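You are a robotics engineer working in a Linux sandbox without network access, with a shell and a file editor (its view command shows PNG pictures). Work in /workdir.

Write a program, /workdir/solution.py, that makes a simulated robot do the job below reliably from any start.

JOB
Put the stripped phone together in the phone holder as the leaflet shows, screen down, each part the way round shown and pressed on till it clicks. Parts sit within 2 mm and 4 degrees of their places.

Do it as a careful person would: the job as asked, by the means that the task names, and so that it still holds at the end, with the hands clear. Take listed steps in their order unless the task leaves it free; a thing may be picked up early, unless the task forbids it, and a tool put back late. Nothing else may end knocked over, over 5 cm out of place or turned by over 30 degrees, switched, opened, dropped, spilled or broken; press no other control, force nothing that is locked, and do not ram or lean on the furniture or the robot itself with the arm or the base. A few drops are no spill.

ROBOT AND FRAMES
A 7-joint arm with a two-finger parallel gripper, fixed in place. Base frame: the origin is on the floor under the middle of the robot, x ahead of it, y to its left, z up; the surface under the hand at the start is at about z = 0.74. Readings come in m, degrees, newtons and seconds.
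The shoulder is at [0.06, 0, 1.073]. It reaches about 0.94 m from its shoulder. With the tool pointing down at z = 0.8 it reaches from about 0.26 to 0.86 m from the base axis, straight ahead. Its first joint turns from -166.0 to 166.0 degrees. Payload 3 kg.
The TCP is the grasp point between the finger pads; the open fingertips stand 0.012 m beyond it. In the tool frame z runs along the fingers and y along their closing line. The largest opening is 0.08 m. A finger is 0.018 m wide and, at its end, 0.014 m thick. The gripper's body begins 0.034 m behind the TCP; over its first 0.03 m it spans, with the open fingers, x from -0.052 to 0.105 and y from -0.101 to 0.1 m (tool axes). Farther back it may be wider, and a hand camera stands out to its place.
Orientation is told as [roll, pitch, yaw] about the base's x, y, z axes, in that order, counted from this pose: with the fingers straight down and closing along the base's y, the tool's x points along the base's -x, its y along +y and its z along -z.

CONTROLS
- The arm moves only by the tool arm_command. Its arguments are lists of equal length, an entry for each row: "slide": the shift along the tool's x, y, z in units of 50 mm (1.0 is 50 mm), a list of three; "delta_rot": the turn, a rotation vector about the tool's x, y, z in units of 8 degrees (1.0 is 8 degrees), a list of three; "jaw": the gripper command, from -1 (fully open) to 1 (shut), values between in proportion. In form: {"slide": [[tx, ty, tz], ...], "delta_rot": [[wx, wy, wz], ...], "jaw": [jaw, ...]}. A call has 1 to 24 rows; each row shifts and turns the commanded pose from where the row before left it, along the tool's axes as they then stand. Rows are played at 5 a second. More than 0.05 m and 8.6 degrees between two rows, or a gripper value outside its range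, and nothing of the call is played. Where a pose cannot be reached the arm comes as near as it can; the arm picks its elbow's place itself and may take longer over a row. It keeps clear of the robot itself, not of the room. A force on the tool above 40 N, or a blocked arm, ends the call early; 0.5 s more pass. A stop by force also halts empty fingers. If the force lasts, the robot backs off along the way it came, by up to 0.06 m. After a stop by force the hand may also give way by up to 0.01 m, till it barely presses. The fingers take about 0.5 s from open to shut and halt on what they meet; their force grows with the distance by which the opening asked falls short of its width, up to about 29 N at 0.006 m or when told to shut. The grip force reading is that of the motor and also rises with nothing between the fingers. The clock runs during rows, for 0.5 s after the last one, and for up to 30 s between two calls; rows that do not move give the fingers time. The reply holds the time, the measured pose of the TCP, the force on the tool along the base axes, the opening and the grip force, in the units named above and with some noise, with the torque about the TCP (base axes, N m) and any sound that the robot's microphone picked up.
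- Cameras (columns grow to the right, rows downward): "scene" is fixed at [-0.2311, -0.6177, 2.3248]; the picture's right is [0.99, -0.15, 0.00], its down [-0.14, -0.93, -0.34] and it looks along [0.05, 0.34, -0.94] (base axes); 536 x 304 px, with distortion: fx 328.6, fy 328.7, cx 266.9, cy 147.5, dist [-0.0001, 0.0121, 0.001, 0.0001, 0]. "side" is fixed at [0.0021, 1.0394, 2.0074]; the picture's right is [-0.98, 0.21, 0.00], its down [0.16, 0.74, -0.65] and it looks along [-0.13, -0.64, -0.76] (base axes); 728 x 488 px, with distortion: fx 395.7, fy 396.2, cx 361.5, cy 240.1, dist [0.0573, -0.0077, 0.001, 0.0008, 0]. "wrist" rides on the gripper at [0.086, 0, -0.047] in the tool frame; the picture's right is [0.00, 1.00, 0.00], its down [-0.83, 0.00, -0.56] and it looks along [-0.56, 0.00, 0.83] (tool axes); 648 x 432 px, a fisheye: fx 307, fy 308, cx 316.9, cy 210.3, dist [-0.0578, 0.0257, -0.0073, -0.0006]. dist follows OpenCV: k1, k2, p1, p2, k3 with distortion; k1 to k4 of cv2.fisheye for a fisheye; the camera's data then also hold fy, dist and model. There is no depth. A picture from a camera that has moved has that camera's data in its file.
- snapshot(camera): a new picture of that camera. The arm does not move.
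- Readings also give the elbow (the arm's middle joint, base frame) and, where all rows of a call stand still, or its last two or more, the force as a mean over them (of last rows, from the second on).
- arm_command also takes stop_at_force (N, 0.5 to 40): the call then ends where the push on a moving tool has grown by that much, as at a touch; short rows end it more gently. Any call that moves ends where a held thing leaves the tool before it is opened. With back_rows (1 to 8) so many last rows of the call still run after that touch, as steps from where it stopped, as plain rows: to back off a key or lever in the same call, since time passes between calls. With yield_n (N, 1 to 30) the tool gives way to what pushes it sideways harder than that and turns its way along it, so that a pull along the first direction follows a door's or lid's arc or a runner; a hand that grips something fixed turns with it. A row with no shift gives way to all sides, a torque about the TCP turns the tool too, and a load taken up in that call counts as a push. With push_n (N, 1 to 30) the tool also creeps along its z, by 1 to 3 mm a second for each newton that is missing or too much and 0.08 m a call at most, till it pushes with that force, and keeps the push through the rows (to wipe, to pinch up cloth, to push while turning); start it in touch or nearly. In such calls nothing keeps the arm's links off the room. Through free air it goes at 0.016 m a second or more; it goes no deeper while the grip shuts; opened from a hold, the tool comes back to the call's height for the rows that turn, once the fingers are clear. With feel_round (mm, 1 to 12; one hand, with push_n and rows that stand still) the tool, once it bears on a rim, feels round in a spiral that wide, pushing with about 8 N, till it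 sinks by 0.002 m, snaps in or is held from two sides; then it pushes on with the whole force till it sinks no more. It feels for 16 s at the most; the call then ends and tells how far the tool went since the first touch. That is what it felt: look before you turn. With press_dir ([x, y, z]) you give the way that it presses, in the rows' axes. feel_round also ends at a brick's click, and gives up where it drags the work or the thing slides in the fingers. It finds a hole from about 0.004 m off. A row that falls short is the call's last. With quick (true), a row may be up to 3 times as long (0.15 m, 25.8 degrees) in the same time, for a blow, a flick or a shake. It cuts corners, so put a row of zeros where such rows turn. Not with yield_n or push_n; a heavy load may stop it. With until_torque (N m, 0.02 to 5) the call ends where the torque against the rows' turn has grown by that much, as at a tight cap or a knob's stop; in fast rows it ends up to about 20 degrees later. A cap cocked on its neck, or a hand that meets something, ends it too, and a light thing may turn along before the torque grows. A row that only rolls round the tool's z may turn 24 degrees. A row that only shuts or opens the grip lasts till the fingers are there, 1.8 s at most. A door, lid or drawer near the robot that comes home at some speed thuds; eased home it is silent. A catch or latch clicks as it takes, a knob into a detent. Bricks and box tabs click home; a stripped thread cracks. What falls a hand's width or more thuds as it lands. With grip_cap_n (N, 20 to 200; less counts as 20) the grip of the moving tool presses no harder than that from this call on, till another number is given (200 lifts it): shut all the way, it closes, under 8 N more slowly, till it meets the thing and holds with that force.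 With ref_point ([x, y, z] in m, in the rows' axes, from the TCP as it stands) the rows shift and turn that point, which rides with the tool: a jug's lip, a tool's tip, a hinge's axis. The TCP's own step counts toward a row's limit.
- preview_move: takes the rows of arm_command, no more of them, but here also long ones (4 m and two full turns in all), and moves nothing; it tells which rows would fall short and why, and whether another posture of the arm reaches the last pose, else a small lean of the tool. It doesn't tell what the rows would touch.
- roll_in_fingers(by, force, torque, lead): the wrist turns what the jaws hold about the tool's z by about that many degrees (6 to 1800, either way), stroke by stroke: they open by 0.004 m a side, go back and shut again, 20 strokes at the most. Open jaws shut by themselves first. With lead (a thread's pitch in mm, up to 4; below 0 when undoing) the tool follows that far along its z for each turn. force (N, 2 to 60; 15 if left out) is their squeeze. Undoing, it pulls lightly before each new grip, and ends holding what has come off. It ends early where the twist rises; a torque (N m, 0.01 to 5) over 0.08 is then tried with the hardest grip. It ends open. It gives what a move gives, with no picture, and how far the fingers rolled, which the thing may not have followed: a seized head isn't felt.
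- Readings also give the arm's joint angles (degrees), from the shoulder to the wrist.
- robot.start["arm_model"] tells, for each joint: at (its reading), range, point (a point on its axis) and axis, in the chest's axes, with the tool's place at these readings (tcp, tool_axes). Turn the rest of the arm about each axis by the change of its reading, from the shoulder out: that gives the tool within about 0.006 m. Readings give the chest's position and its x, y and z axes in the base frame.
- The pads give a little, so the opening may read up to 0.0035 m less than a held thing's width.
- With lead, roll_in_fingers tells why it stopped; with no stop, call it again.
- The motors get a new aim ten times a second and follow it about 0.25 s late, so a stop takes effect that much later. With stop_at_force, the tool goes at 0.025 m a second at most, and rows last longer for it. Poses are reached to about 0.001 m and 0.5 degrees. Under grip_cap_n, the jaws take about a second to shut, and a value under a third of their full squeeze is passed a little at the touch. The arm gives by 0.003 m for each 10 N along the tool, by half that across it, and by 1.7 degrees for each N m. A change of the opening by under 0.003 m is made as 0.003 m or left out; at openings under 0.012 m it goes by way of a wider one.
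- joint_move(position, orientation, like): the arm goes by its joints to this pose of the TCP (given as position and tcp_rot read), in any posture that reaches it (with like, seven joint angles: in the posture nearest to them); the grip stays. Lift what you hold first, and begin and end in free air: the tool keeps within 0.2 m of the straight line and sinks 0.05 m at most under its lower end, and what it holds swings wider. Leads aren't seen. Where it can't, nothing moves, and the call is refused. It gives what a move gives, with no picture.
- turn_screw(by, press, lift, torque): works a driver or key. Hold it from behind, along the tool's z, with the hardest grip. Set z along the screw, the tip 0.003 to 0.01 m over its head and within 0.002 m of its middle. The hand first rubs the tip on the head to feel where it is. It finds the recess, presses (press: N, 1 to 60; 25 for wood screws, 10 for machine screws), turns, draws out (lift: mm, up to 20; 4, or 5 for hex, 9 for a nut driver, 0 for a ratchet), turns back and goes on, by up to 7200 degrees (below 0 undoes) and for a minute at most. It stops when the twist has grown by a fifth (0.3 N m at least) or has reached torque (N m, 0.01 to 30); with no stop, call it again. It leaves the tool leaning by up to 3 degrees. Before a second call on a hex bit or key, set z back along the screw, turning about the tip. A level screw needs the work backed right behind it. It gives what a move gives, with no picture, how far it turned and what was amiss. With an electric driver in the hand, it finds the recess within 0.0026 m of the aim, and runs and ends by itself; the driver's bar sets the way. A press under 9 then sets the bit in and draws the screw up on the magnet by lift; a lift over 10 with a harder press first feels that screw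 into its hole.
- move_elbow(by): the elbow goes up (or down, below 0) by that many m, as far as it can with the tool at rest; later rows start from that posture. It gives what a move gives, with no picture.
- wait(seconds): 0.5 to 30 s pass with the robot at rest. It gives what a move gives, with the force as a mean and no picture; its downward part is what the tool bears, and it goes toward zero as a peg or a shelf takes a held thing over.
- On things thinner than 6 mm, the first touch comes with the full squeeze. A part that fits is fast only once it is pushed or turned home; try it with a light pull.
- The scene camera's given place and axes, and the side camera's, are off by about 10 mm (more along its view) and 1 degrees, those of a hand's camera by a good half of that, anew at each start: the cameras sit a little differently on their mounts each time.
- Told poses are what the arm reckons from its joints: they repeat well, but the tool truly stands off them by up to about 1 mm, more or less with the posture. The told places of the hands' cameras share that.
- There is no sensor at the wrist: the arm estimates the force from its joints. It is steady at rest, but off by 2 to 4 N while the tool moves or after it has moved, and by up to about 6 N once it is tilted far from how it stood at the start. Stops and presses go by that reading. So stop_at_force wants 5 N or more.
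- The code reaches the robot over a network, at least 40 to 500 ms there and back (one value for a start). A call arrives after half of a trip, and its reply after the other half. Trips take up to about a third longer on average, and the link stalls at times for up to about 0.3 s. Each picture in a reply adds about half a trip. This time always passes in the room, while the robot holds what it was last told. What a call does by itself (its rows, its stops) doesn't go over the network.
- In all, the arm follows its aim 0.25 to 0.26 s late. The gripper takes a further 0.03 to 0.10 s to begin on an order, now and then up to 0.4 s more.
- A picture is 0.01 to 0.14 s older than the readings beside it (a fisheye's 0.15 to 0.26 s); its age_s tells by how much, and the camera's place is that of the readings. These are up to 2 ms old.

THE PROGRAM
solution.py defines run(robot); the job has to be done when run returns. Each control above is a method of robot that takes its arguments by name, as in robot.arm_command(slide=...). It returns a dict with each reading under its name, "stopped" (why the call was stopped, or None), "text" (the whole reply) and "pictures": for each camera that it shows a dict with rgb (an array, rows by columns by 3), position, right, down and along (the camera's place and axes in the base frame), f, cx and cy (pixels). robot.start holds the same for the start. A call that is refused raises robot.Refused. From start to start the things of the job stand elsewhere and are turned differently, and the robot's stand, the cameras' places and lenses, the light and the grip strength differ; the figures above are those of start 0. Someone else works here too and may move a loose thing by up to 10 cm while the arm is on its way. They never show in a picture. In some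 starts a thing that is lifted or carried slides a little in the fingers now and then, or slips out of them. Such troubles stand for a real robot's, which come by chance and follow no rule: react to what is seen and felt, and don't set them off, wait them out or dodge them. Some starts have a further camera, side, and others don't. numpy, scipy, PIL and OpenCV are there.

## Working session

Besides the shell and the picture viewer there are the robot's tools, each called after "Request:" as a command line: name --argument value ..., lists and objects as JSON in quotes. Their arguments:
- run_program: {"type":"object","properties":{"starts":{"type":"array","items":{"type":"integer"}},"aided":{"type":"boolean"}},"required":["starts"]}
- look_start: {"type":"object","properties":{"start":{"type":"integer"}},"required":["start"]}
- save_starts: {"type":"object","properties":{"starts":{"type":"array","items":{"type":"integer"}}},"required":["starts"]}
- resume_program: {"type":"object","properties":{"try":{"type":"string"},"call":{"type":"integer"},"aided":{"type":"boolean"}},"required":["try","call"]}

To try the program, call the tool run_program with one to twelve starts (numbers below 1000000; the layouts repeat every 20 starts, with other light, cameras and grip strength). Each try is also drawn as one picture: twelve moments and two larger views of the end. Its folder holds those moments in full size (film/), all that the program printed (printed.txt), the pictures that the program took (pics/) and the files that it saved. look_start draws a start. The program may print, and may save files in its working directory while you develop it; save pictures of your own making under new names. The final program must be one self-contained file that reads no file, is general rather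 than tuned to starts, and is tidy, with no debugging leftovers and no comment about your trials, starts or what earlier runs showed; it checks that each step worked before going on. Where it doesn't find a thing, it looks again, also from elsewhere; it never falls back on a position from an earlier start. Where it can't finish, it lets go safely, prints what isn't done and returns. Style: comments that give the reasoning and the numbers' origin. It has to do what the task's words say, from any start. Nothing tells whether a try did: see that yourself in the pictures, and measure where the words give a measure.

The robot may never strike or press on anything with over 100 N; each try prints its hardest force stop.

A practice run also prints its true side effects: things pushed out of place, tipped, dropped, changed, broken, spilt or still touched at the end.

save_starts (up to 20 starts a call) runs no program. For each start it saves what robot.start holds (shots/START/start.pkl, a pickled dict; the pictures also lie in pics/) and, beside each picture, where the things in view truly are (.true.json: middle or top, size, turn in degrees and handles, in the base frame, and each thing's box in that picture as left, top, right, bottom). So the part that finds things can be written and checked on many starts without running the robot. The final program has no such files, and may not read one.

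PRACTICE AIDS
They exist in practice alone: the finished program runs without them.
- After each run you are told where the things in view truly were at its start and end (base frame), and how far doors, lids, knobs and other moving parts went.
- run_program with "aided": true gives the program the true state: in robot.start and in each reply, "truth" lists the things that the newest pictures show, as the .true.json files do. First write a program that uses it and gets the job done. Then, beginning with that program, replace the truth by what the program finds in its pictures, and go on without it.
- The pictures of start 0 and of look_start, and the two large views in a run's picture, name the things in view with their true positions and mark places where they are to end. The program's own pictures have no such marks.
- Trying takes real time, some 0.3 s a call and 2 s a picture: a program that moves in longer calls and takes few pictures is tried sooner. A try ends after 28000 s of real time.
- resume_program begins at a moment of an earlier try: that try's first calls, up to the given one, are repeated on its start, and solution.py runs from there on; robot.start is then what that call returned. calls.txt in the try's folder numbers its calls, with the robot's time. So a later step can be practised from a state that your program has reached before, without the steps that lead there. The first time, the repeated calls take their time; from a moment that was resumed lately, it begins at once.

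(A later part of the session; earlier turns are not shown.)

```bash
cd /workdir; cat src/c_vision.py
```

```text
# --------------------------------------------------------------------------------------
# Seeing: a template search in a plan view gives rough poses; fitting the model's edges to
# those of the picture makes them exact and tells how well the model explains the picture.
# --------------------------------------------------------------------------------------

def covers(shape, x, y, shrink):
    radius = np.where(x < shape.x, *shape.radii)
    a, b = np.abs(x - shape.x) - shape.w / 2 + radius, np.abs(y - shape.y) - shape.h / 2 + radius
    depth = radius - np.hypot(np.maximum(a, 0), np.maximum(b, 0)) - np.minimum(np.maximum(a, b), 0)
    return (depth > shrink) & (depth < shape.wall)


def cast(things, origin, rays, shrink=0.0, pitch=0.4):
    """How far each ray goes till it meets one of the (shapes, pose) things, and the colour there."""
    depth, colour = np.full(len(rays), np.inf), np.full((len(rays), 3), np.nan)
    for shapes, where in things:
        o, d = apply(inv(where), origin), rays @ where[:3, :3]
        for s in shapes:
            slices = np.linspace(s.top, s.low, min(int(np.ceil((s.top - s.low) / pitch)), 20) + 1)
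            t = (slices[:, None] - o[..., 2]) / np.where(np.abs(d[:, 2]) < 1e-9, 1e-9, d[:, 2])
            t[(t < 0) | ~covers(s, o[..., 0] + t * d[:, 0], o[..., 1] + t * d[:, 1], shrink)] = np.inf
            first = t.min(0)
            nearer = np.isfinite(first) & (first <= depth + 1e-6)       # a later mark paints over
            depth[nearer] = first[nearer]
            colour[nearer] = np.where(t.argmin(0)[nearer, None] == 0, s.colour, s.side)
    return depth, colour


def sunk(points, things):
    """How deep each point lies under the tops of the things; below 0 if it is above them."""
    return 100 - cast(things, points + (0, 0, 100), np.tile([0.0, 0.0, -1.0], (len(points), 1)), -0.7, np.inf)[0]


def outline(shape, step):
    """Points round a shape, about a step apart, and their outward normals."""
    points, normals = [], []
    for sx in SIGNS:
        radius = shape.radii[int(sx > 0)]
        keep_off = max(radius, min(0.7, shape.w / 2, shape.h / 2))      # sharp corners blur
        for sy in SIGNS:
            corner = np.array([shape.w / 2, shape.h / 2])
            for axis in (0, 1):
                length = corner[axis] - keep_off
                count = int(np.ceil(length / step - 0.2))
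                for k in range(count):
                    p, n = corner.copy(), np.zeros(2)
                    p[axis], n[1 - axis] = (k + 0.5) / count * length, 1
                    points.append(p * (sx, sy))
                    normals.append(n * (sx, sy))
            count = int(np.ceil(radius * np.pi / 2 / step)) if radius > 1.5 or radius == shape.w / 2 else 0
            for k in range(count):
                angle = (k + 0.5) / count * np.pi / 2
                n = np.array([np.cos(angle), np.sin(angle)])
                points.append((corner - radius + radius * n) * (sx, sy))
                normals.append(n * (sx, sy))
    return np.reshape(points, (-1, 2)) + (shape.x, shape.y), np.reshape(normals, (-1, 2))


def rims(shapes, pixel):
    """Points on the upper and lower rims of all shapes that pixels of this size resolve, their
    normals, and for each the number of the first shape of its kind."""
    points, normals, kinds = [], [], []
    sizes = [(s.w, s.h) for s in shapes]
    for s in shapes:
        if min(s.w, s.h) < 2 * pixel:
            continue
        p, n = outline(s, min(2.5 * pixel * max(1.0, (s.w + s.h) / 40) ** 0.5, max(1.0, (s.w + s.h) / 8)))
        for z in {s.top, s.low}:
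            points.append(np.c_[p, np.full(len(p), z)])
            normals.append(np.c_[n, np.zeros(len(p))])
            kinds.append(np.full(len(p), sizes.index((s.w, s.h))))
    return np.vstack(points), np.vstack(normals), np.concatenate(kinds)


# Edges of a model as a view should show them: points in the thing's axes, their pixels, the way
# across the edge, how the colour changes that way (zero if unknown), and each point's share.
Edges = namedtuple('Edges', 'points pixels across change share')


def contrast(slope, change):
    """How steeply the colour changes the expected way, or any way where none is expected."""
    return np.where(change.any(-1), np.sum(slope * change, -1), norm(slope, axis=-1))


class View:
    """A picture of the wrist camera, with the camera's pose and the hand as it stood."""

    def __init__(self, picture, tool, opening, mount):
        self.rgb = picture['rgb'].astype(np.float32)
        self.focus = np.array([picture['f'], picture['fy']])
        self.middle = np.array([picture['cx'], picture['cy']])
        self.dist = picture['dist']
        self.tool, self.camera = tool, tool @ mount
        self.hand = hand_shapes(opening), tool

    def project(self, points, camera=None):
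        p = apply(inv(self.camera if camera is None else camera), points)
        off_axis = np.maximum(np.hypot(p[..., 0], p[..., 1]), 1e-9)
        angle = np.arctan2(off_axis, p[..., 2])
        bent = angle * np.polyval([*self.dist[3::-1], 1.0], np.minimum(angle, 1.4) ** 2)
        return p[..., :2] * (bent / off_axis)[..., None] * self.focus + self.middle

    def within(self, pixels):
        """Inside the picture and the fisheye's circle, which closes in one focal length out."""
        size = np.array(self.rgb.shape[1::-1])
        return np.all((pixels > 4) & (pixels < size - 5), -1) & (norm(pixels - self.middle, axis=-1) < self.focus[0])

    def shows(self, points):
        eye = self.camera[:3, 3]
        hidden = cast([self.hand], eye, unit(points - eye))[0] < norm(points - eye, axis=1)
        return self.within(self.project(points)) & ~hidden

    def pixel_size(self, point):
        return norm(point - self.camera[:3, 3]) / self.focus[0]

    def sample(self, pixels, image=None):
        pixels = pixels.astype(np.float32)
        return cv2.remap(self.rgb if image is None else image, pixels[..., 0], pixels[..., 1],
                         cv2.INTER_CUBIC, borderMode=cv2.BORDER_REPLICATE)

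    def plan(self, plane, half, step):
        """The square of a plane within half of its origin, as seen from straight above."""
        ticks = np.arange(-half, half + 1) * step
        x, y = np.meshgrid(ticks, ticks)
        blur = max(0.3, 0.4 * step / self.pixel_size(plane[:3, 3]))     # against aliasing
        pixels = self.project(apply(plane, np.dstack([x, y, 0 * x])))
        return self.sample(pixels, cv2.GaussianBlur(self.rgb, (0, 0), blur))

    def expect(self, shapes, where, others=()):
        """The edges that a thing at that pose would show, among other things and the hand."""
        eye, size = self.camera[:3, 3], self.pixel_size(where[:3, 3])
        local, normals, kinds = rims(shapes, size)
        points, normals = apply(where, local), normals @ where[:3, :3].T
        rays, tangents = unit(points - eye), np.cross(where[:3, 2], normals)
        sideways = unit(np.cross(tangents, rays))
        sideways *= np.sign(np.sum(sideways * normals, 1))[:, None]
        things = [*others, (shapes, where), self.hand]

        def beside(pixels, things):
            return cast(things, eye, unit(points + pixels * size * sideways - eye))[1]

        inner, outer = beside(-0.8, things), beside(0.8, things)
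        change, pixels = np.nan_to_num(outer - inner), self.project(points)
        keep = (self.within(pixels) & (cast(things, eye, rays, 0.1)[0] > norm(points - eye, axis=1) - 0.3)
                & np.isnan(beside(-3, [self.hand])[:, 0]) & np.isnan(beside(3, [self.hand])[:, 0])
                & ((np.isnan(inner[:, 0]) != np.isnan(outer[:, 0])) | (norm(change, axis=1) > 40)))
        across = unit(self.project(points + 0.1 * tangents) - pixels)[:, ::-1] * (-1, 1)
        across *= np.sign(np.sum(across * (self.project(points + 0.1 * sideways) - pixels), 1))[:, None]
        share = np.bincount(kinds[keep])[kinds[keep]] ** -0.5           # so that marks count beside a long outline
        return Edges(local[keep], pixels[keep], across[keep], unit(change[keep]), share)

    def measure(self, edges, reach):
        """Finds the edges in the picture, up to reach pixels off: where, how surely, and the bright side."""
        # Colour profiles across the edge, in quarter pixels, averaged over three along it.
        offsets = np.arange(-reach - 2, reach + 2.01, 0.25)
        line = edges.pixels[:, None] + offsets[:, None] * edges.across[:, None]
        profile = sum(self.sample(line + k * edges.across[:, None, ::-1] * (-1, 1)) for k in (-1, 0, 1)) / 3
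        slope = 4 * gaussian_filter1d(profile, 2.8, axis=1, order=1, mode='nearest')
        strength = contrast(slope, edges.change[:, None])

        # Of the peaks the strongest wins, a near one before a far one.
        before, here, after = strength[:, 7:-9], strength[:, 8:-8], strength[:, 9:-7]
        merit = np.where((here >= before) & (here > after), here, 0) / (1 + (offsets[8:-8] / reach) ** 2)
        pick = np.arange(len(merit)), merit.argmax(1)
        a, b, c, seen = before[pick], here[pick], after[pick], slope[:, 8:-8][pick]
        found = offsets[8:-8][pick[1]] + 0.125 * np.clip((a - c) / np.minimum(a - 2 * b + c, -1e-6), -1, 1)
        agreement = np.clip((b / np.maximum(norm(seen, axis=1), 1e-6) - 0.4) / 0.3, 0, 1)
        weight = np.clip((b - 3) / 7, 0, 1) * agreement * (merit[pick] > 0)     # grain alone gives about 3
        return edges.pixels + found[:, None] * edges.across, weight, np.sign(seen.sum(1))


def sweep(views, shapes, where, moves, others=()):
    """Returns the pose near where whose edges the views show best.

    moves are the farthest shifts and turns to try, a row of six each. Blends of them are drawn at
    random; then, round by round, the best twentieth is kept and new ones are strewn closer to it.
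    """
    moves = np.array([m for m in moves if np.any(m)], float)
    seen = []
    for view in views:
        edges = view.expect(shapes, where, others)
        edges = Edges(*(column[::len(column) // 100 + 1] for column in edges))     # a hundred points will do
        if len(edges.points):
            seen.append((view, edges, np.gradient(cv2.GaussianBlur(view.rgb, (0, 0), 0.8), axis=(0, 1))))
    if not seen:
        return where

    def merit(blends):
        six = blends @ moves
        turns, total = Rotation.from_rotvec(six[:, 3:], degrees=True).as_matrix(), -0.01 * norm(blends, axis=1)
        for view, edges, (down, right) in seen:
            pixels = view.project(edges.points @ turns.transpose(0, 2, 1) + six[:, None, :3], inv(where) @ view.camera)
            slope = view.sample(pixels, right) * edges.across[:, :1] + view.sample(pixels, down) * edges.across[:, 1:]
            strength = contrast(slope, edges.change)
            total += strength / (np.abs(strength) + 12) @ edges.share / edges.share.sum()
        return total

    rng = np.random.default_rng(0)
    blends = rng.uniform(-1, 1, (200 * max(1, len(moves) - 2) ** 2, len(moves)))
    for spread in (0.25, 0.18, 0.12, 0.08, 0.05, 0.03):
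        best = blends[np.argsort(-merit(blends))[:len(blends) // 20]]
        blends = np.repeat(best, 19, 0)
        blends = np.vstack([best, np.clip(blends + rng.normal(0, spread, blends.shape), -1, 1)])
    return where @ nudge(blends[0] @ moves)


Fit = namedtuple('Fit', 'pose support')


def fit(shapes, where, views, slack, others=(), prior=None, reach=2.5):
    """Fits a thing's pose to the edges in the views, starting at where.

    slack says how far (x, y, z, then the turns about them) it may be from the prior pose. A seventh
    unknown is how far bright areas bleed into dark ones. support is the share of edges found.
    """
    prior = where if prior is None else prior
    spread = np.r_[slack, 0.3]
    free = np.flatnonzero(spread)
    x = np.r_[gap(prior, where) * (spread[:6] > 0), 0.0]

    def misses(x):
        place = prior @ nudge(x[:6])
        return np.concatenate([np.sum((v.project(apply(place, e.points)) - found) * e.across, 1) - x[6] * bright
                               for v, e, found, _, bright in seen])

    for reach in np.geomspace(reach, 1.5, 2 + int(np.log(reach / 1.5) / 0.6)):
        expected = [v.expect(shapes, prior @ nudge(x[:6]), others) for v in views]
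        seen = [(v, e, *v.measure(e, reach)) for v, e in zip(views, expected) if len(e.points)]
        if not seen:
            return Fit(where, 0.0)
        weight, miss = np.concatenate([entry[3] for entry in seen]), misses(x)
        rates = np.column_stack([(misses(x + 1e-3 * np.eye(7)[k]) - miss) / 1e-3 for k in free])
        step = np.zeros(len(free))
        for k in range(10):                 # outliers count less and less; a point is good to 0.5 px
            trust = weight / (1 + ((miss + rates @ step) / max(0.35, 0.6 * reach * 0.7 ** k)) ** 2) / 0.5 ** 2
            normal = rates.T @ (rates * trust[:, None]) + np.diag(spread[free] ** -2.0)
            step = -np.linalg.solve(normal, rates.T @ (trust * miss) + x[free] / spread[free] ** 2)
        x[free] += step
    good = weight * np.clip(2 - np.abs(misses(x)) / 0.5, 0, 1)
    return Fit(prior @ nudge(x[:6]), np.average(good, weights=np.concatenate([e.share for e in expected])))


def search(view, shapes, ground, about, radius, swing=180.0, keep=3):
    """The likeliest poses of a thing on a ground of that colour, as (likeness, pose), best first.

    It is sought in the plane of the pose about, within radius of it and turned by up to swing.
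    """
    body = shapes[0]
    size, top = max(body.w, body.h), np.median([s.top for s in shapes])
    pixel = view.pixel_size(about[:3, 3])
    step = max(0.7 * pixel, size / 60)
    nx, ny = (int((side / 2 + 2 + size / 25) / step + 0.5) for side in (body.w, body.h))
    x, y = np.meshgrid(*((np.arange(2 * (2 * n + 1)) - 2 * n - 0.5) * step / 2 for n in (nx, ny)))
    grid, window = np.c_[x.ravel(), y.ravel(), np.full(x.size, top)], (2 * nx + 1, 2 * ny + 1)

    def template(where):
        """The thing as the camera would see it there, brought into the plane of its top."""
        eye = apply(inv(where), view.camera[:3, 3])
        colours = cast([(shapes, np.eye(4))], eye, unit(grid - eye), pitch=step)[1]
        image = np.where(np.isnan(colours), ground, colours).reshape(*x.shape, 3).astype(np.float32)
        image = cv2.resize(cv2.GaussianBlur(image, (0, 0), max(1.0, 1.7 * pixel / step)), window, interpolation=cv2.INTER_AREA)
        image -= image.mean((0, 1))
        return image / norm(image)

    span = int(radius / step)
    half = span + int(np.hypot(nx, ny)) + 2
    plan = view.plan(about @ pose(z=top), half, step)
    count = int(np.ceil(swing / np.degrees(3 * step / size)))           # the ends move by 1.5 steps
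    off = np.hypot(*np.meshgrid(*[np.arange(-span, span + 1)] * 2)) > span + 0.5
    hits = []
    for yaw in np.linspace(-swing, swing, 2 * count + 1)[int(swing == 180):]:
        turned, turn = about @ pose(yaw=yaw), pose(yaw=yaw)[:2, :2]
        image = cv2.warpAffine(plan, np.c_[turn, half - turn @ (span + nx, span + ny)],
                               (2 * (span + nx) + 1, 2 * (span + ny) + 1), flags=cv2.WARP_INVERSE_MAP | cv2.INTER_LINEAR)
        variance = (cv2.blur(image * image, window) - cv2.blur(image, window) ** 2).sum(2)[ny:-ny, nx:-nx]
        # Normalised correlation, with a floor under the variance so that plain ground scores low.
        likeness = cv2.matchTemplate(image, template(turned), cv2.TM_CCORR) / np.sqrt(np.prod(window) * (variance + 300))
        likeness[off] = -1
        for _ in range(keep + 2):
            _, best, _, at = cv2.minMaxLoc(likeness)
            hits.append((best, turned @ pose(*(np.array(at) - span) * step)))
            cv2.circle(likeness, at, min(nx, ny), -1, -1)
    chosen = []
    for best, where in sorted(hits, key=lambda hit: -hit[0]):
        if best < 0.2 or len(chosen) == keep:
            break
        if not any(norm(gap(other, where)[:2]) < min(body.w, body.h) / 2 and abs(gap(other, where)[5]) < 45
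                   for _, other in chosen) and view.shows(apply(where, [[0, 0, top]]))[0]:
            chosen.append((best, where))
    return chosen


def locate_holder(view, about, radius, swing, slack):
    """The best fit of the holder near a pose, or None if the view doesn't show it."""
    moves = np.diag((5, 5, 0, 0, 0, 6))                                 # how rough the search leaves it
    fits = [fit(HOLDER, sweep([view], HOLDER, where, moves), [view], slack, reach=7.5)
            for _, where in search(view, HOLDER, MAT, about, radius, swing)]
    return max((f for f in fits if f.support > 0.65), key=lambda f: f.support, default=None)


def sightings(view, part, hint):
    """The likeliest poses of a part within 16 mm of a hint, on whatever ground is round it."""
    plan = view.plan(levelled(hint), 20, (length_of(part) + 20) / 40)
    ground = np.median(np.vstack([plan[0], plan[-1], plan[:, 0], plan[:, -1]]), axis=0)
    return search(view, part.shapes, ground, levelled(hint), 16, part.period / 2, keep=2)


def recognise(views, part, hint, others):
    """Fits a part near a hint to a steep and a slanting view. Returns the fit, or None, and a
    merit by which it can be compared with other parts in the same place."""
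    body, hits = part.shapes[0], sightings(views[0], part, hint)
    loose, turn = 1.5 + length_of(part) / 40, 6 if part.period else 0

    def best(rise, give):
        fits = []
        for _, where in hits:
            # One view leaves the distance open, so the part may lie anywhere along its line of sight.
            sight = unit(apply(inv(where), views[0].camera[:3, 3]))
            pitch, roll = np.minimum(30, np.degrees(rise / np.array([body.w, body.h])))
            where = sweep(views, part.shapes, where, [*np.diag((loose, loose, 0, roll, pitch, turn)), (*14 * sight, 0, 0, 0)], others)
            found = fit(part.shapes, where, views, (3, 3, 3, give, give, turn), others, reach=3)
            # Sunk into other things it would have hardly any edges left to miss.
            buried = np.median(sunk(apply(found.pose, rims([body], 1)[0]), others)) > 1.2
            fits.append(found._replace(support=0.0) if buried else found)
        return max(fits, key=lambda f: f.support)

    if not hits:
        return None, 0.0
    found = best(0, 0.3)
    # A part that has fallen may lean on something, one end up to 26 mm above the other. The tilt
    # of a small one hardly shows, so there it is only believed if a level fit fails.
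    if found.support < (0.55 if is_small(part) else 0.85):
        leaning = best(26, 4)
        if leaning.support > found.support + 0.05:
            found = leaning
    # The right part gets a support of 0.55 to 1, a wrong way round or upside down 0.5 at most.
    return found if found.support > 0.5 else None, found.support + hits[0][0]


def track(view, part, held, wide):
    """Fits the part between the fingers; the fit's pose is in tool axes.

    Closing pads let it ride up by 2 mm and roll by 8 degrees. With wide it is also sought where a
    slide along the pads may have taken it. The camera can't tell whether a small part went along
    the tool's x or z, so for these all of a slide is put down to z.
    """
    expected, small = view.tool @ held, is_small(part)
    axes = np.kron(np.eye(2), held[:3, :3])             # turns moves in tool axes into the part's
    slack = np.abs(np.array([0.3 if small else 2, 1, 2, 4, 2, 0.5]) @ axes)
    extents = [(0, 1, 2.5, 8, 0, 0)] + wide * [(0, 1, 5, 8, 0, 0) if small else (8, 1, 4, 5, 8, 0)]
    starts = [sweep([view], part.shapes, expected, np.diag(extent) @ axes) for extent in extents]
    fits = [fit(part.shapes, start, [view], slack, prior=prior) for start, prior in zip(starts, (expected, starts[-1]))]
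    found = fits[-1] if fits[-1].support > fits[0].support + 0.1 else fits[0]
    return found._replace(pose=inv(view.tool) @ found.pose)
```

```bash
cd /workdir; cat src/d_arm.py
```

```text
# --------------------------------------------------------------------------------------
# The arm
# --------------------------------------------------------------------------------------

class Trouble(Exception):
    """A step didn't work out; whoever catches this looks again and tries anew."""


def stance(point, yaw, pitch=0.0, roll=0.0):
    """A pose of the tool. At yaw 0 the camera is on the -x side; pitch swings the wrist to +x."""
    return pose(*point, yaw, pitch, roll) @ DOWN


def angles_of(tool):
    """Yaw, pitch and roll of a pose of the tool."""
    return Rotation.from_matrix((tool @ DOWN)[:3, :3]).as_euler('xyz', degrees=True)[::-1]


class Arm:
    def __init__(self, robot):
        self.robot, self.reply = robot, robot.start
        self.aim = self.here                # the commanded pose, from which the next row counts
        self.jaw = 1 - np.clip(self.opening, 0, 80) / 40
        self.clicks = 0

        # The wrist camera's pose in tool axes: as told for now, and exact after Job.calibrate.
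        picture, camera = robot.start['pictures']['wrist'], np.eye(4)
        camera[:3, :3] = Rotation.from_matrix(np.column_stack([picture[k] for k in ('right', 'down', 'along')])).as_matrix()
        camera[:3, 3] = 1000 * np.asarray(picture['position'])
        self.mount = inv(self.here) @ camera

        model = robot.start['arm_model']
        points, along = 1000 * np.array(model['point']), np.array(model['tool_axes'])[:, 2]
        hand = 1000 * np.array(model['tcp']) - points[5]
        self.shoulder = 1000 * np.array(robot.start['chest position']) + points[1]
        self.stretch = norm(points[3] - points[1]) + norm(points[5] - points[3])
        self.hand_length, self.hand_offset = hand @ along, norm(np.cross(hand, along))
        self.roll_range = model['range'][6]

    @property
    def here(self):
        return stance(1000 * np.array(self.reply['position']), *self.reply['tcp_rot'][::-1])

    @property
    def opening(self):
        return 1000 * self.reply['grip_width']

    @property
    def load(self):
        return self.reply['force'][2]

    @property
    def grips(self):
        return self.reply['grip_force'] > 8     # a part gives 16 N or more, empty jaws about none

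    @property
    def clicked(self):
        return self.clicks > 0

    def bearing(self, tool):
        return np.degrees(np.arctan2(*(tool[:2, 3] - self.shoulder[:2])[::-1]))

    def last_joint(self, tool):
        """With the tool pointing down, the last joint stands near the arm's bearing less the yaw."""
        middle = np.mean(self.roll_range)
        return middle + wrap(self.bearing(tool) - angles_of(tool)[0] - middle)

    def spare_reach(self, tool):
        """By how much the arm could stretch further at this pose."""
        flange = tool[:3, 3] - self.hand_length * tool[:3, 2] - self.shoulder
        along = flange @ tool[:3, 2]
        return self.stretch - np.hypot(along, norm(flange - along * tool[:3, 2]) - self.hand_offset)

    def turns_to(self, tool):
        low, high = self.roll_range
        return low + 12 < self.last_joint(tool) < high - 12     # the margin is for last_joint's roughness

    def reaches(self, tool):
        return self.spare_reach(tool) > 8 and self.turns_to(tool)       # keeps off the stretched elbow

    def listen(self, reply):
        """Counts the clips that are heard to snap home, less those that pop out again."""
        heard = ' '.join(line for line in reply['text'].splitlines() if line.startswith('heard'))
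        self.clicks += heard.count('snap') - heard.count('pop')
        return reply

    def play(self, poses, **options):
        """Sends the tool through the poses, a row each. A stop raises Trouble."""
        for first in range(0, len(poses), 24):
            rows = []
            for target in poses[first:first + 24]:
                rows.append(gap(self.aim, target))
                self.aim = target
            rows = np.array(rows)
            self.reply = self.listen(self.robot.arm_command(slide=(rows[:, :3] / 50).tolist(), jaw=[self.jaw] * len(rows),
                                                            delta_rot=(rows[:, 3:] / 8).tolist(), **options))
            if self.reply['stopped']:
                self.aim = self.here
                raise Trouble('the arm stopped: %s' % self.reply['stopped'])

    def go(self, target, step=35.0, still=2, **options):
        """Goes straight to a pose in free air, turning the way that the last joint allows."""
        start, end = angles_of(self.aim), angles_of(target)
        start[0] += 360 * np.round((self.bearing(self.aim) - self.reply['joint angles'][6] - start[0]) / 360)
        end[0] = self.bearing(target) - self.last_joint(target)
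        origin, way = self.aim[:3, 3], target[:3, 3] - self.aim[:3, 3]
        count = int(max(norm(way) / step, norm(end - start) / 7.5)) + 1
        self.play([stance(origin + k * way, *(start + k * (end - start))) for k in np.arange(1, count + 1) / count]
                  + [target] * still, **options)
        if still:
            self.retally(0.7)

    def retally(self, share):
        """Rows count from the commanded pose, which no reply tells, so self.aim drifts on long ways.
        At rest in free air the reading shows it again, but for a scatter of 0.3 mm."""
        self.aim = self.aim @ nudge(share * gap(self.aim, self.here))

    def travel(self, target, height):
        """Goes to a pose by way of at least that height, and 1 mm more for each degree that the
        hand leans, by which its low side dips."""
        height = max(height + max(tilt_of(self.aim @ DOWN), tilt_of(target @ DOWN)), target[2, 3])
        if self.aim[2, 3] < height - 1:
            self.go(raised(self.aim, height - self.aim[2, 3]), still=0)
        if height > target[2, 3] + 1:
            self.go(raised(target, height - target[2, 3]), still=0)
        self.go(target)

    def settle(self, target, within=0.3):
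        """Goes to a pose, and comes anew from above while the scatter leaves the tool beside it."""
        self.go(target)
        for k in range(8):
            if norm(self.here[:2, 3] - target[:2, 3]) < within:
                break
            self.play([raised(target, 3)] * 2 + [target] * 2)
            self.retally(0.4)

    def descend(self, height, step, until, up=(0, 0, 1)):
        """Goes down along up to that height, or till until(the load gained) holds; returns that gain.

        The force reading is only good at rest, hence the steps. Rows of 0.5 mm are slow enough
        to meet something rigid, and the arm's give then adds no more than 3 N for each mm.
        """
        idle, gain = self.load, 0.0
        while not until(gain) and self.aim[2, 3] > height + 0.01:
            by = min(step, self.aim[2, 3] - height)
            rows = int(np.ceil(by / 0.5))
            self.play([raised(self.aim, -by * min(k / rows, 1), up) for k in range(1, rows + 3)])
            gain = self.load - idle
            self.trace += '%.1f:%.0f%s ' % (self.here[2, 3] - height, gain, '*' if 'snap' in self.reply['text'] else '')  #dbg
        return gain

    trace = ''  #dbg
    def set_jaws(self, opening, rows=4, **options):
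        self.jaw = 1 - np.clip(opening, 0, 80) / 40
        self.play([self.aim] * rows, **options)

    def view_of(self, reply):
        return View(reply['pictures']['wrist'], self.here, self.opening, self.mount)

    def look(self):
        return self.view_of(self.listen(self.robot.snapshot(camera='wrist')))


LENS = np.array([86.0, 0.0, -47.0])         # the wrist camera in tool axes


def viewpoint(point, distance, angle, yaw, pitch=0.0, roll=0.0):
    """The pose of the tool from which the camera sees a point at that distance, and at that angle
    to the fingers' direction. The picture spans -5 to 73 degrees; the fingers stand at 55."""
    tool = stance((0, 0, 0), yaw, pitch, roll)
    sight = LENS + distance * np.array([-np.sin(np.radians(angle)), 0, np.cos(np.radians(angle))])
    return pose(*(point - apply(tool, sight))) @ tool
```

```bash
cd /workdir; head -c 28000 src/e_job.py
```

```text
# --------------------------------------------------------------------------------------
# Choosing a grip
# --------------------------------------------------------------------------------------

# tool: where the fingers close; held: the part in tool axes; turn: the hand's yaw against the part;
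# width: the part's between the pads; opening: theirs on the way in; plain: it can go in like this.
Grip = namedtuple('Grip', 'tool held turn width opening plain')


def ways_to_grip(part):
    """All ways as (cost, turn, pitch, roll, shift, slide, room), the plainest first.

    A cost of 1 or more means that the part has to be set down and taken anew. A pitch leans the
    wrist toward the robot, for reach; for a wide part a little roll and shift do that, too. A slide
    along the part, or less room beside it, gets the fingers past what lies next to a fallen one.
    """
    leans = [(pitch and 1 + pitch / 50, pitch, 0, 0) for pitch in range(0, 31, 5)]
    if not is_small(part):
        leans += [(0.1 + (roll + shift) / 20, 0, s * roll, -s * shift)
                  for roll, shift in ((1.5, 0), (3, 0), (4, 0), (4, 3), (4, 6)) for s in SIGNS]
    ways = []
    for off in range(0, 360, 90 if part.period else 45):
        turn_cost = off / 1e4 if off % (part.period or 45) == 0 else 0.1 if off == 180 else 1
        for lean_cost, *lean in leans:
            ways += [(turn_cost + lean_cost + 2 * abs(slide) + (8 - room) / 15, part.turn + off, *lean, slide, room)
                     for slide in (0, -0.5, 0.5, -1, 1) for room in (8, 3.5)]
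    return sorted(ways)


def underside(width, opening):
    """Points under the hand, in tool axes: the fingertips on their way from an opening to a width,
    and the corners of the gripper's body and of the camera."""
    tips = [(x, s * y, TIP) for x in np.linspace(-9, 9, 5) for y in np.linspace(width / 2 + 1.5, opening / 2 + 14, 6) for s in SIGNS]
    return np.array(tips + [(x, s * y, -34) for x, y in ((-52, 0), (-52, 100), (40, 100), (105, 0), (105, 40)) for s in SIGNS])


# --------------------------------------------------------------------------------------
# The job
# --------------------------------------------------------------------------------------

TABLE = 740.0                                           # roughly, as the task tells
MOUNT_DOUBT = np.array([6, 6, 10, 0.7, 0.7, 0.7])       # how far off its told place the camera may sit
VIEW_DOUBT = np.array([0.25, 0.25, 0.25, 0.2, 0.2, 0.1])        # what the arm's own errors do to one view
ATTEMPTS = 15                                           # for each part; laying it aside counts as one

# Views of the holder: the point looked at, the hand's turn, the distance, the angle and the pitch.
CALIBRATION = [(0, 0, 90, 190, 25, 0), (0, 0, 45, 150, 28, 0), (0, 0, 90, 130, 30, 25), (-85, 0, 90, 160, 30, 0),
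               (85, 0, 90, 160, 30, 0), (0, 0, 135, 160, 22, -20), (-40, 0, 180, 170, 35, 25), (0, 30, 180, 150, 30, 0),
               (0, -90, 180, 150, 30, 0), (0, 0, 240, 150, 28, 0), (0, 0, 240, 130, 28, 25)]


class GiveUp(Exception):
    """There is no way to go on."""


def touched(gain):
    return gain > 4         # N; at rest the force reading wanders by about 2


class Job:
    def __init__(self, robot):
        self.arm = Arm(robot)
        self.holder = self.floor = None     # its pose, and the height of the frame's floor as felt
        self.frame_in_holder = pose(z=PAD_TOP)
        self.rests, self.done = {}, []
        # About the part in hand: where it was last, its pose in tool axes while it is held, the
        # grips that have failed on it, and how often it has slid.
        self.last_seen, self.held, self.failed, self.slides, self.pushed = None, None, [], 0, False

    # ---- the scene ----

    @property
    def clear(self):
        """The height of the TCP at which the fingers pass 10 mm over the finished phone."""
        return self.holder[2, 3] + 39 + TIP

    def seat(self, part):
        return self.holder @ self.frame_in_holder @ pose(*part.seat) @ pose(z=FLOOR)

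    def slot(self, part):
        return self.rests[part.rest] @ pose(*part.slot, PEDESTAL)

    def in_slot(self, part, where):
        return part.rest in self.rests and norm(self.slot(part)[:3, 3] - where[:3, 3]) < 7

    def over_seat(self, part, where):
        off = gap(self.seat(part), where)
        return norm(off[:2]) < 2 and norm(off[3:5]) < 8 and (not part.period or abs(wrap(off[5], part.period)) < 5)

    def scenery(self):
        return [(HOLDER, self.holder)] + [(p.shapes, self.seat(p)) for p in self.done]

    def obstacles(self, part, where):
        """What the hand may meet round a part. The mat and the rests' plates are put 1.5 mm too low,
        since the fingers are to feel their way down to these."""
        things = self.scenery() + [([mark(0, 0, 2000, 2000, 0, -1.5, MAT)], self.holder)]
        things += [([mark(0, 0, rest.w, rest.h, 0, REST_TOP - 1.5, CREAM)], place) for rest, place in self.rests.items()]
        for k, other in enumerate(PARTS):
            if other.rest in self.rests and not (other is part and self.in_slot(part, where)):
                # A pedestal is three quarters as large as its part.
                scale, top = (1, top_of(other)) if k > len(self.done) else (0.75, 0)
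                things.append(([mark(0, 0, scale * other.shapes[0].w, scale * other.shapes[0].h, 0, top, CREAM)], self.slot(other)))
        return things

    def look_at(self, point, distance, angle, yaw, pitch=0.0, roll=0.0):
        """Takes a picture from that viewpoint, or from the nearest that the arm reaches."""
        arm = self.arm
        tool = viewpoint(point, distance, angle, yaw, pitch, roll)
        if not arm.turns_to(tool):
            tool = viewpoint(point, distance, angle, arm.bearing(tool))
        while arm.spare_reach(tool) < 8:
            tool = pose(*5 * unit(arm.shoulder - tool[:3, 3])) @ tool
        arm.travel(tool, TABLE + 60 if self.holder is None else self.clear)
        return arm.look()

    def find_holder(self):
        arm = self.arm

        def views():
            yield arm.view_of(arm.robot.start)
            for bearing in (0, 45, 90, -45, -90):
                yield self.look_at(apply(pose(yaw=bearing), (550, 0, TABLE)), 400, 20, bearing)

        for view in views():
            for _, where in search(view, HOLDER, MAT, pose(400, 0, TABLE), 600, 90):
                found = locate_holder(self.look_at(where[:3, 3], 350, 25, arm.bearing(where)), where, 60, 15, (15, 15, 15, 3, 3, 8))
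                if found:
                    # The holder is the same both ways round; the leaflet shows it as seen from the robot.
                    holder = levelled(found.pose)
                    self.holder = holder if holder[:2, 1] @ holder[:2, 3] > 0 else holder @ pose(yaw=180)
                    return
        raise GiveUp('the phone holder is not to be found')

    def calibrate(self):
        """Finds the camera's true seat on the hand, and the holder's pose, from views of the holder.

        A wrong seat makes the holder seem to move as the hand turns, leans or goes along it.
        """
        arm, rough, told, sights = self.arm, self.holder, self.arm.mount, []

        def disagreement(x):
            holder, mount = rough @ pose(*x[:4]), told @ nudge(x[4:])
            return np.concatenate([gap(holder, tool @ mount @ seen) / VIEW_DOUBT for tool, seen in sights] + [x[4:] / MOUNT_DOUBT])

        for k, (x, y, turn, distance, angle, pitch) in enumerate(2 * CALIBRATION):
            if k >= len(CALIBRATION) and len(sights) >= 8:      # the second round makes up for lost views
                break
            point, yaw = apply(self.holder, (x, y, PAD_TOP)), yaw_of(rough) + turn + 15 * (k // len(CALIBRATION))
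            if not arm.reaches(viewpoint(point, distance, angle, yaw, pitch)):
                continue
            view = self.look_at(point, distance, angle, yaw, pitch)
            found = locate_holder(view, self.holder, 25, 8, (10, 10, 15, 3, 3, 5))
            log('  view', k, found and (gap(self.holder, found.pose), '%.2f' % found.support))  #dbg
            if found:
                sights.append((view.tool, inv(view.camera) @ found.pose))
                best = least_squares(disagreement, np.zeros(10), loss='soft_l1').x
                self.holder, arm.mount = rough @ pose(*best[:4]), told @ nudge(best[4:])
        if len(sights) < 5:
            raise GiveUp('the camera does not see the phone holder well enough')
        self.floor = self.holder[2, 3] + PAD_TOP + FLOOR
        log('holder', ps(self.holder), 'mount', best[4:], len(sights), np.abs(disagreement(best)[:-6].reshape(-1, 6) * VIEW_DOUBT).max(0))  #dbg

    # ---- finding a part ----

    def hints(self, part):
        """Rough poses at which the part may be, the likeliest first; looks round for more as needed."""
        side, lookouts = part.rest.side, []
        if self.last_seen is not None:
            yield self.last_seen
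            lookouts.append((*apply(inv(self.holder), self.last_seen[:3, 3])[:2], 200, 90))
        if part.rest in self.rests:
            yield self.slot(part)
        # Over its rest, the middle and the other rest; then closer and from another side.
        lookouts += [(235 * k * side, -15, 270, 180) for k in (1, 0, -1)]
        lookouts += [(110 * k * side, y, 180, 90) for k in (1, 2, 0, 3, -1, -2, -3) for y in (-110, 20)]
        for x, y, distance, turn in lookouts:
            about = self.holder @ pose(x, y, PEDESTAL)
            view = self.look_at(about[:3, 3], distance, 22, yaw_of(about) + turn)
            areas = [(CREAM, about, 0.65 * distance), (MAT, about, 0.65 * distance)]
            if np.hypot(x, y) < 150:
                areas.append((SLATE, self.holder @ pose(z=PAD_TOP + FLOOR), 70))
            hits = [hit for area in areas for hit in search(view, part.shapes, *area, part.period / 2, 4)]
            log('  overview', round(x), round(y), ' '.join('%.2f(%.0f %.0f)' % (s, *apply(inv(self.holder), w[:3, 3])[:2]) for s, w in hits))  #dbg
            yield from (where for likeness, where in sorted(hits, key=lambda hit: -hit[0]) if likeness > 0.35)

    def inspect(self, part, hint):
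        """Looks closely at a place; returns the part's pose if it lies there."""
        arm, hint, steep = self.arm, levelled(hint), None
        # Two views only give a true distance if the hand is turned the same way in both, as for the
        # grip. So the first is taken again if it shows the part turned otherwise.
        for last in (False, False, True):
            grip = self.plan_grip(part, hint, [])
            if grip is None:
                return None
            if last or steep and norm(gap(steep.tool, grip.tool)[3:]) < 15:
                break
            arm.jaw = 1 - max(grip.opening, 20) / 40
            steep = self.look_at(hint[:3, 3], 120 if is_small(part) else 170, 18, *angles_of(grip.tool))
            hits = sightings(steep, part, hint)
            log('  inspect', ps(inv(self.holder) @ hint), ['%.2f' % h[0] for h in hits])  #dbg
            if not hits or hits[0][0] < 0.35:
                return None
            hint = hits[0][1]
        arm.jaw = 1 - grip.opening / 40
        arm.travel(raised(grip.tool, max(24, self.clear - grip.tool[2, 3])), 0)
        views = [steep, arm.look()]
        others = self.scenery() if norm(hint[:2, 3] - self.holder[:2, 3]) < 120 + length_of(part) else []
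        found, merit = recognise(views, part, hint, others)
        log('  recognised', found and (ps(inv(self.holder) @ found.pose), '%.2f' % found.support), '%.2f' % merit)  #dbg
        if found is None:
            return None
        # The small parts are much alike, so away from its own place one has to beat the others.
        if is_small(part) and not self.in_slot(part, found.pose) and any(
                recognise(views, rival, hint, others)[1] > merit for rival in PARTS if is_small(rival) and rival is not part):
            log('  a rival wins')  #dbg
            return None
        grip = self.plan_grip(part, found.pose, self.obstacles(part, found.pose))
        if grip is None:
            raise GiveUp('the %s lies out of reach' % part.name)
        # What errors the camera has left cancel if the last look is taken from right over the grip.
        over = raised(grip.tool, 24, found.pose[:3, 2])
        if norm(gap(views[1].tool, over)) > 7:
            arm.jaw = 1 - grip.opening / 40
            arm.travel(over, self.clear)
            views.append(arm.look())
            found = fit(part.shapes, found.pose, views, (2, 2, 2, 1, 1, 3 if part.period else 0), others, reach=4)
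            log('  again', ps(inv(self.holder) @ found.pose), '%.2f' % found.support)  #dbg
        return fit(part.shapes, found.pose, views[-1:], (0.3, 0.3, 0.1, 0, 0, 0), others).pose

    def find(self, part):
        passed = []
        for hint in self.hints(part):
            if all(norm(hint[:2, 3] - other) > 5 for other in passed[-20:]):
                where = self.inspect(part, hint)
                if where is not None:
                    break
                passed.append(hint[:2, 3])
        else:
            raise GiveUp('the %s is not to be found' % part.name)
        # A part that still lies level on its pedestal tells where its rest is, and so the others.
        if (self.last_seen is None and part.period == 360 and tilt_of(where) < 4
                and abs(where[2, 3] - self.holder[2, 3] - PEDESTAL) < 2.5):
            self.rests[part.rest] = levelled(where) @ inv(pose(*part.slot, where[2, 3] - self.holder[2, 3]))
        self.last_seen = where
        return where

    # ---- handling it ----

    def plan_grip(self, part, where, obstacles):
        """The best grip within reach, or None. Each mm that obstacles keep the fingertips too high costs 1."""
        body, best, grip = part.shapes[0], np.inf, None
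        for cost, turn, pitch, roll, shift, slide, room in ways_to_grip(part):
            if cost >= best:
                break
            width, along = (body.h, body.w) if turn % 180 == 0 else (body.w, body.h)
            opening, plain = min(80, width + room + 2 * abs(shift)), cost < 1 and tilt_of(where) < 4
            tool = where @ pose(yaw=turn) @ stance((slide * max(9, 0.35 * along), 0, part.tip), 0, pitch, roll) @ pose(0, shift, -TIP)
            if width > 72 or not self.arm.reaches(tool):
                continue
            lack = max(0, sunk(apply(tool, underside(width, opening)), obstacles).max() + 0.4)
            tool = raised(tool, lack, where[:3, 2])
            cost += lack + 5 * (part.tip + lack > top_of(part) - 1.2) + 2 * sum(norm(gap(tool, old)) < 4 for old in self.failed)
            if cost < best:
                # The pads will centre and square the part. If it looks the same at this turn, so be it.
                turn = part.turn if (turn - part.turn) % (part.period or 45) == 0 else turn
                x, _, z = apply(inv(tool), where[:3, 3])
                best, grip = cost, Grip(tool, pose(x, 0, z) @ inv(stance((0, 0, 0), turn, pitch)), turn, width, opening, plain)
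        return grip

    def pick(self, part, where):
        """Grips the part and lifts it a little; returns its fit in the fingers."""
        arm, self.pushed = self.arm, False
        grip, up = self.plan_grip(part, where, self.obstacles(part, where)), where[:3, 2]
        if grip is None:
            raise Trouble('it is out of reach')
        log('  grip', grip.turn, ps(inv(where) @ grip.tool @ pose(z=TIP) @ DOWN), 'opening %.1f' % grip.opening, grip.plain, 'spare %.0f' % arm.spare_reach(grip.tool))  #dbg
        self.failed.append(grip.tool)
        arm.jaw = 1 - grip.opening / 40
        # In its slot the fingers have free way to its top; elsewhere they feel their way from afar.
        start = raised(grip.tool, top_of(part) - part.tip + 2 if self.in_slot(part, where) else 20, up)
        if norm(gap(arm.aim, start)[3:]) > 10:
            arm.travel(raised(start, 10, up), self.clear)
        arm.settle(start)
        arm.trace = ''  #dbg
        gain = arm.descend(grip.tool[2, 3], 2.5, touched, up)
        if touched(gain):
            arm.play([raised(arm.aim, 0.3 * (gain - 1), up)] * 2)       # eases off: the arm gives 0.3 mm for each N
        log('  descent', arm.trace, gap(grip.tool, arm.here)[:3])  #dbg
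        if apply(inv(where) @ arm.here, (0, 0, TIP))[2] > top_of(part) - 0.7:
            raise Trouble('the fingers do not get down beside it')

        # Jaws told to shut all the way can wedge a small part out from under them. 2.7 mm under its
        # width gives a firm grip; a board caught by its shields is up to 6 mm narrower.
        for k in range(1 if is_small(part) else 3):
            arm.set_jaws(grip.width - 2.7 - 3.2 * k, rows=6, grip_cap_n=20)
            if arm.grips:
                break
        log('  gripped %.1f of %.1f, %.0f N, load %.0f' % (arm.opening, grip.width, arm.reply['grip_force'], arm.load))  #dbg
        if not arm.grips or arm.opening > grip.width + 1:
            raise Trouble('it is not between the fingers')
        x, _, z = apply(inv(arm.here), where[:3, 3])
        self.held = pose(x - grip.held[0, 3], 0, z - grip.held[2, 3]) @ grip.held
        arm.label, arm.extra = 'gripped', self.state(part)  #dbg
        seen = track(arm.look(), part, pose(z=-0.7) @ self.held, False)
        log('  in hand', (seen.pose - self.held)[:3, 3], gap(self.held, seen.pose)[3:], '%.2f' % seen.support)  #dbg
        if not self.done and seen.support > 0.5:
            # The frame is centred between the pads, so it shows the camera's last sideways error.
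            back = pose(y=-np.clip(seen.pose[1, 3], -1, 1))
            arm.mount, seen = back @ arm.mount, seen._replace(pose=back @ seen.pose)
        arm.go(raised(arm.aim, 9, up), step=3, still=0)
        self.failed.pop()
        # A small part is placed by where it was seen to lie, so it has to have stayed there.
        if not grip.plain or is_small(part) and abs(seen.pose[2, 3] - self.held[2, 3] + 0.4) > 1.3:
            raise Trouble('it has to be taken anew')
        return seen

    def state(self, part):  #dbg
        return dict(held=self.held, part=part.name, frame=self.frame_in_holder, holder=self.holder, floor=self.floor, rests={r.side: p for r, p in self.rests.items()}, last_seen=self.last_seen)  #dbg

    def lower(self, place, above):
        """Lowers the held part from above a place till it or the fingers touch."""
        arm, target = self.arm, place @ inv(self.held)
        arm.settle(raised(target, above))
        arm.trace = ''  #dbg
        arm.descend(target[2, 3] - 3, 1.2, touched)
        log('  down', gap(target, arm.here), arm.trace)  #dbg

    def release(self, place):
        self.held, self.last_seen = None, place
        self.arm.set_jaws(self.arm.opening + 5)

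    def lay_aside(self, part):
        """Lays the held part on the mat in front of the holder, where it can be taken anew."""
        arm, body = self.arm, part.shapes[0]
        points = np.vstack([underside(arm.opening, arm.opening + 8), apply(self.held, rims([body._replace(low=0)], 2)[0])])
        places = [self.holder @ pose(x, y, 0, yaw) for y in (-105, -125) for x in (0, -30, 30) for yaw in (0, 180, 90, 270)]
        things = [thing for thing in self.obstacles(part, places[0]) if thing[0][0].colour != MAT]
        place = min(places, key=lambda p: max(0, sunk(apply(p @ inv(self.held), points), things).max()) + 100 * (not arm.reaches(p @ inv(self.held))))
        log('  lay aside', ps(inv(self.holder) @ place))  #dbg
        arm.travel(raised(place @ inv(self.held), 20), self.clear)
        self.lower(place, 12)
        self.release(place)

    def let_go(self, part):
        """After trouble: gets the hand empty and clear."""
        arm = self.arm
        arm.play([arm.aim] * 2)
        if self.held is not None and arm.grips and not arm.clicked:
            self.lay_aside(part)
        else:
            if self.held is not None:       # it has slipped out, and may lie right below
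                below = arm.here @ self.held
                drop = -sunk(below[None, :3, 3], self.scenery())[0]
                self.held, self.last_seen = None, raised(below, -min(drop, below[2, 3] - self.holder[2, 3] - PEDESTAL))
            if arm.grips:
                arm.set_jaws(arm.opening + 5)
        arm.go(raised(arm.aim, 20, -arm.aim[:3, 2]), step=5)

    def watch(self, part, before):
        """Looks at the part in the fingers; raises Trouble if it is no longer as it was seen before."""
        view = self.arm.look()
        seen = track(view, part, before.pose, True)
        log('  watch', (seen.pose - before.pose)[:3, 3], gap(before.pose, seen.pose)[3:], '%.2f' % seen.support, 'opening %.1f' % self.arm.opening)  #dbg
        if not self.arm.grips:
            raise Trouble('it is no longer held')
        # Without a slide two fits agree within 0.7 mm. Should it slide again and again, the fit has to do.
        slide = norm((seen.pose - before.pose)[[0, 2], 3])
        if (slide > (0.9 if is_small(part) else 1.5) or seen.support < 0.4) and self.slides < 3:
            self.slides += 1
            raise Trouble('it has slid in the fingers')
        return view, seen

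    def place(self, part, seen):
        """Carries the part to its seat and lets it go there; seen is its fit when it was gripped."""
        arm = self.arm
        if not arm.reaches(self.seat(part) @ inv(self.held)):
            raise Trouble('it has to be taken anew')
        arm.travel(raised(self.seat(part) @ inv(self.held), 20), self.clear)
        arm.label, arm.extra = 'hover', self.state(part)  #dbg
        view, seen = self.watch(part, seen)
        lean = np.zeros(6)
        if not is_small(part) and seen.support > 0.45:
            # A lean of up to 3 degrees is within the fit's doubt, and the seat takes it out.
            lean[3:5] = np.clip(gap(self.held, seen.pose)[3:5], -3, 3)
            self.held = seen.pose

        # The arm's errors depend on its posture, so the holder is measured again from here.
        holder = fit(HOLDER, self.holder, [view], (1, 1, 0.5, 0, 0, 0.5), self.scenery()[1:] + [(part.shapes, view.tool @ self.held)], reach=5)
        log('  holder at hover', gap(self.holder, holder.pose), '%.2f' % holder.support)  #dbg
        if holder.support > 0.5:
            self.holder = holder.pose
        self.lower(self.seat(part) @ nudge(lean), 6)
        arm.label, arm.extra = 'bottom', self.state(part)  #dbg
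        self.watch(part, seen)
        self.release(self.seat(part))

    def square(self, part):
        """A small part may have dropped askew, since the fingertips stop on the frame's rim. It is
        taken again by its top, which squares it, and nudged down."""
        arm, seat, width = self.arm, self.seat(part), part.shapes[0].w
        tool = stance([*seat[:2, 3], self.floor + part.seat[2] + 3.4 + TIP], yaw_of(seat) + part.turn)
        if norm(gap(arm.aim, tool)) > 6:
            arm.jaw = 1 - (width + 6) / 40
            arm.travel(raised(tool, 6), tool[2, 3] + 12)
            arm.descend(tool[2, 3], 1.5, touched)
        else:
            arm.settle(tool)
        arm.set_jaws(width - 2.7, rows=6)
        arm.trace = ''  #dbg
        arm.descend(tool[2, 3] - 5, 1, lambda gain: gain > 7 or arm.clicked)
        log('  square', arm.opening, gap(tool, arm.here)[:3], arm.trace)  #dbg
        arm.set_jaws(width + 4)

    def press(self, part):
        """Presses the part with the fingertips; returns how far it stays proud of its home.

        On its clips a part stands 1 to 2 mm proud, and the stiffest clips need 26 N. One that stands
        higher lies on something else and isn't forced. After the click 7 N seat it fully.
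        """
        arm, seat, home = self.arm, self.seat(part), self.floor + part.pressed + TIP

        def enough(gain):
            on_clips = -1 < arm.here[2, 3] - home < 2.2
            return gain > (7 if arm.clicked or not self.done else 30 if on_clips else 14)

        arm.go(raised(arm.here, max(5, home + 7 - arm.here[2, 3])), step=4, still=0)
        arm.set_jaws(part.spread)
        arm.settle(stance([*seat[:2, 3], home + 3.5], yaw_of(seat) + part.turn), 0.7)
        arm.trace = ''  #dbg
        arm.descend(home - 18, 1.3, enough)
        proud = arm.here[2, 3] - home
        log('  press', ' '.join('%.1f:%s' % (float(s.split(':')[0]) - 18, s.split(':')[1]) for s in arm.trace.split()))  #dbg
        arm.go(raised(arm.here, 20), step=5, still=0)
        return proud

    def check(self, part):
        """Looks whether the part lies in its seat; returns its pose in the holder."""
        seat, self.arm.jaw = self.seat(part), 0
        self.arm.label = 'check'  #dbg
        view = self.look_at(seat[:3, 3], 130, 18, yaw_of(seat) + part.turn)
        found = fit(part.shapes, seat, [view], (1, 1, 0.3, 0.1, 0.1, 3 if part.period else 0), self.scenery())
        holder = fit(HOLDER, self.holder, [view], (1, 1, 0.5, 0, 0, 0.5), self.scenery()[1:] + [(part.shapes, found.pose)]).pose
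        off = gap(holder @ inv(self.holder) @ seat, found.pose)
        log('  check', off[[0, 1, 5]], '%.2f' % found.support)  #dbg
        if found.support < 0.5 or norm(off[:2]) > 1.3 or abs(off[5]) > 3:
            raise Trouble('it is not in its seat')
        return inv(holder) @ found.pose

    def put_in(self, part):
        """One attempt at a part; raises Trouble unless it ends up home."""
        arm = self.arm
        # One that has slipped out right over its seat needs no more than the press.
        if self.pushed or self.last_seen is None or not self.over_seat(part, self.last_seen):
            where = self.find(part)
            if self.pushed or not self.over_seat(part, where):
                self.place(part, self.pick(part, where))
        self.last_seen, self.pushed = self.seat(part), True
        if is_small(part) and part.period and not arm.clicked:
            self.square(part)
        proud = self.press(part)
        log('  RESULT', part.name, 'proud %.1f' % proud, arm.clicked)  #dbg
        if arm.clicked:
            return
        # The frame has no clips; on the holder's blocks it would stand over 1 mm proud.
        if not -1.5 < proud < (0.6 if self.done else 0.9):
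            raise Trouble('it has not gone home')
        found = self.check(part)
        if not self.done:
            self.frame_in_holder, self.floor = pose(*found[:2, 3], PAD_TOP, yaw_of(found)), self.floor + proud

    def mount_part(self, part):
        arm = self.arm
        log('====', part.name, arm.robot.n)  #dbg
        self.last_seen, self.failed, self.slides, self.pushed, arm.clicks = None, [], 0, False, 0
        for attempt in range(ATTEMPTS):
            try:
                if attempt:
                    self.let_go(part)
                if not arm.clicked:
                    self.put_in(part)
                self.done.append(part)
                return
            except (Trouble, arm.robot.Refused) as trouble:
                arm.aim = arm.here
                print('%s: %s' % (part.name, trouble))
                log('  TROUBLE', trouble, arm.robot.n)  #dbg
        raise GiveUp('the %s could not be put in' % part.name)


def run(robot):
    job = Job(robot)
    try:
        job.find_holder()
        job.calibrate()
        for part in PARTS:
            job.mount_part(part)
        print('The phone is put together.')
    except (GiveUp, Trouble, robot.Refused) as reason:
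        print('Stopped, since %s. Not put in: %s.' % (reason, ', '.join(p.name for p in PARTS[len(job.done):])))
        if job.floor is not None:
            with suppress(Trouble, robot.Refused):
                job.let_go(PARTS[len(job.done)])
    if job.floor is not None:
        with suppress(Trouble, robot.Refused):
            job.arm.go(raised(job.arm.aim, max(0, job.clear + 100 - job.arm.aim[2, 3])))
```

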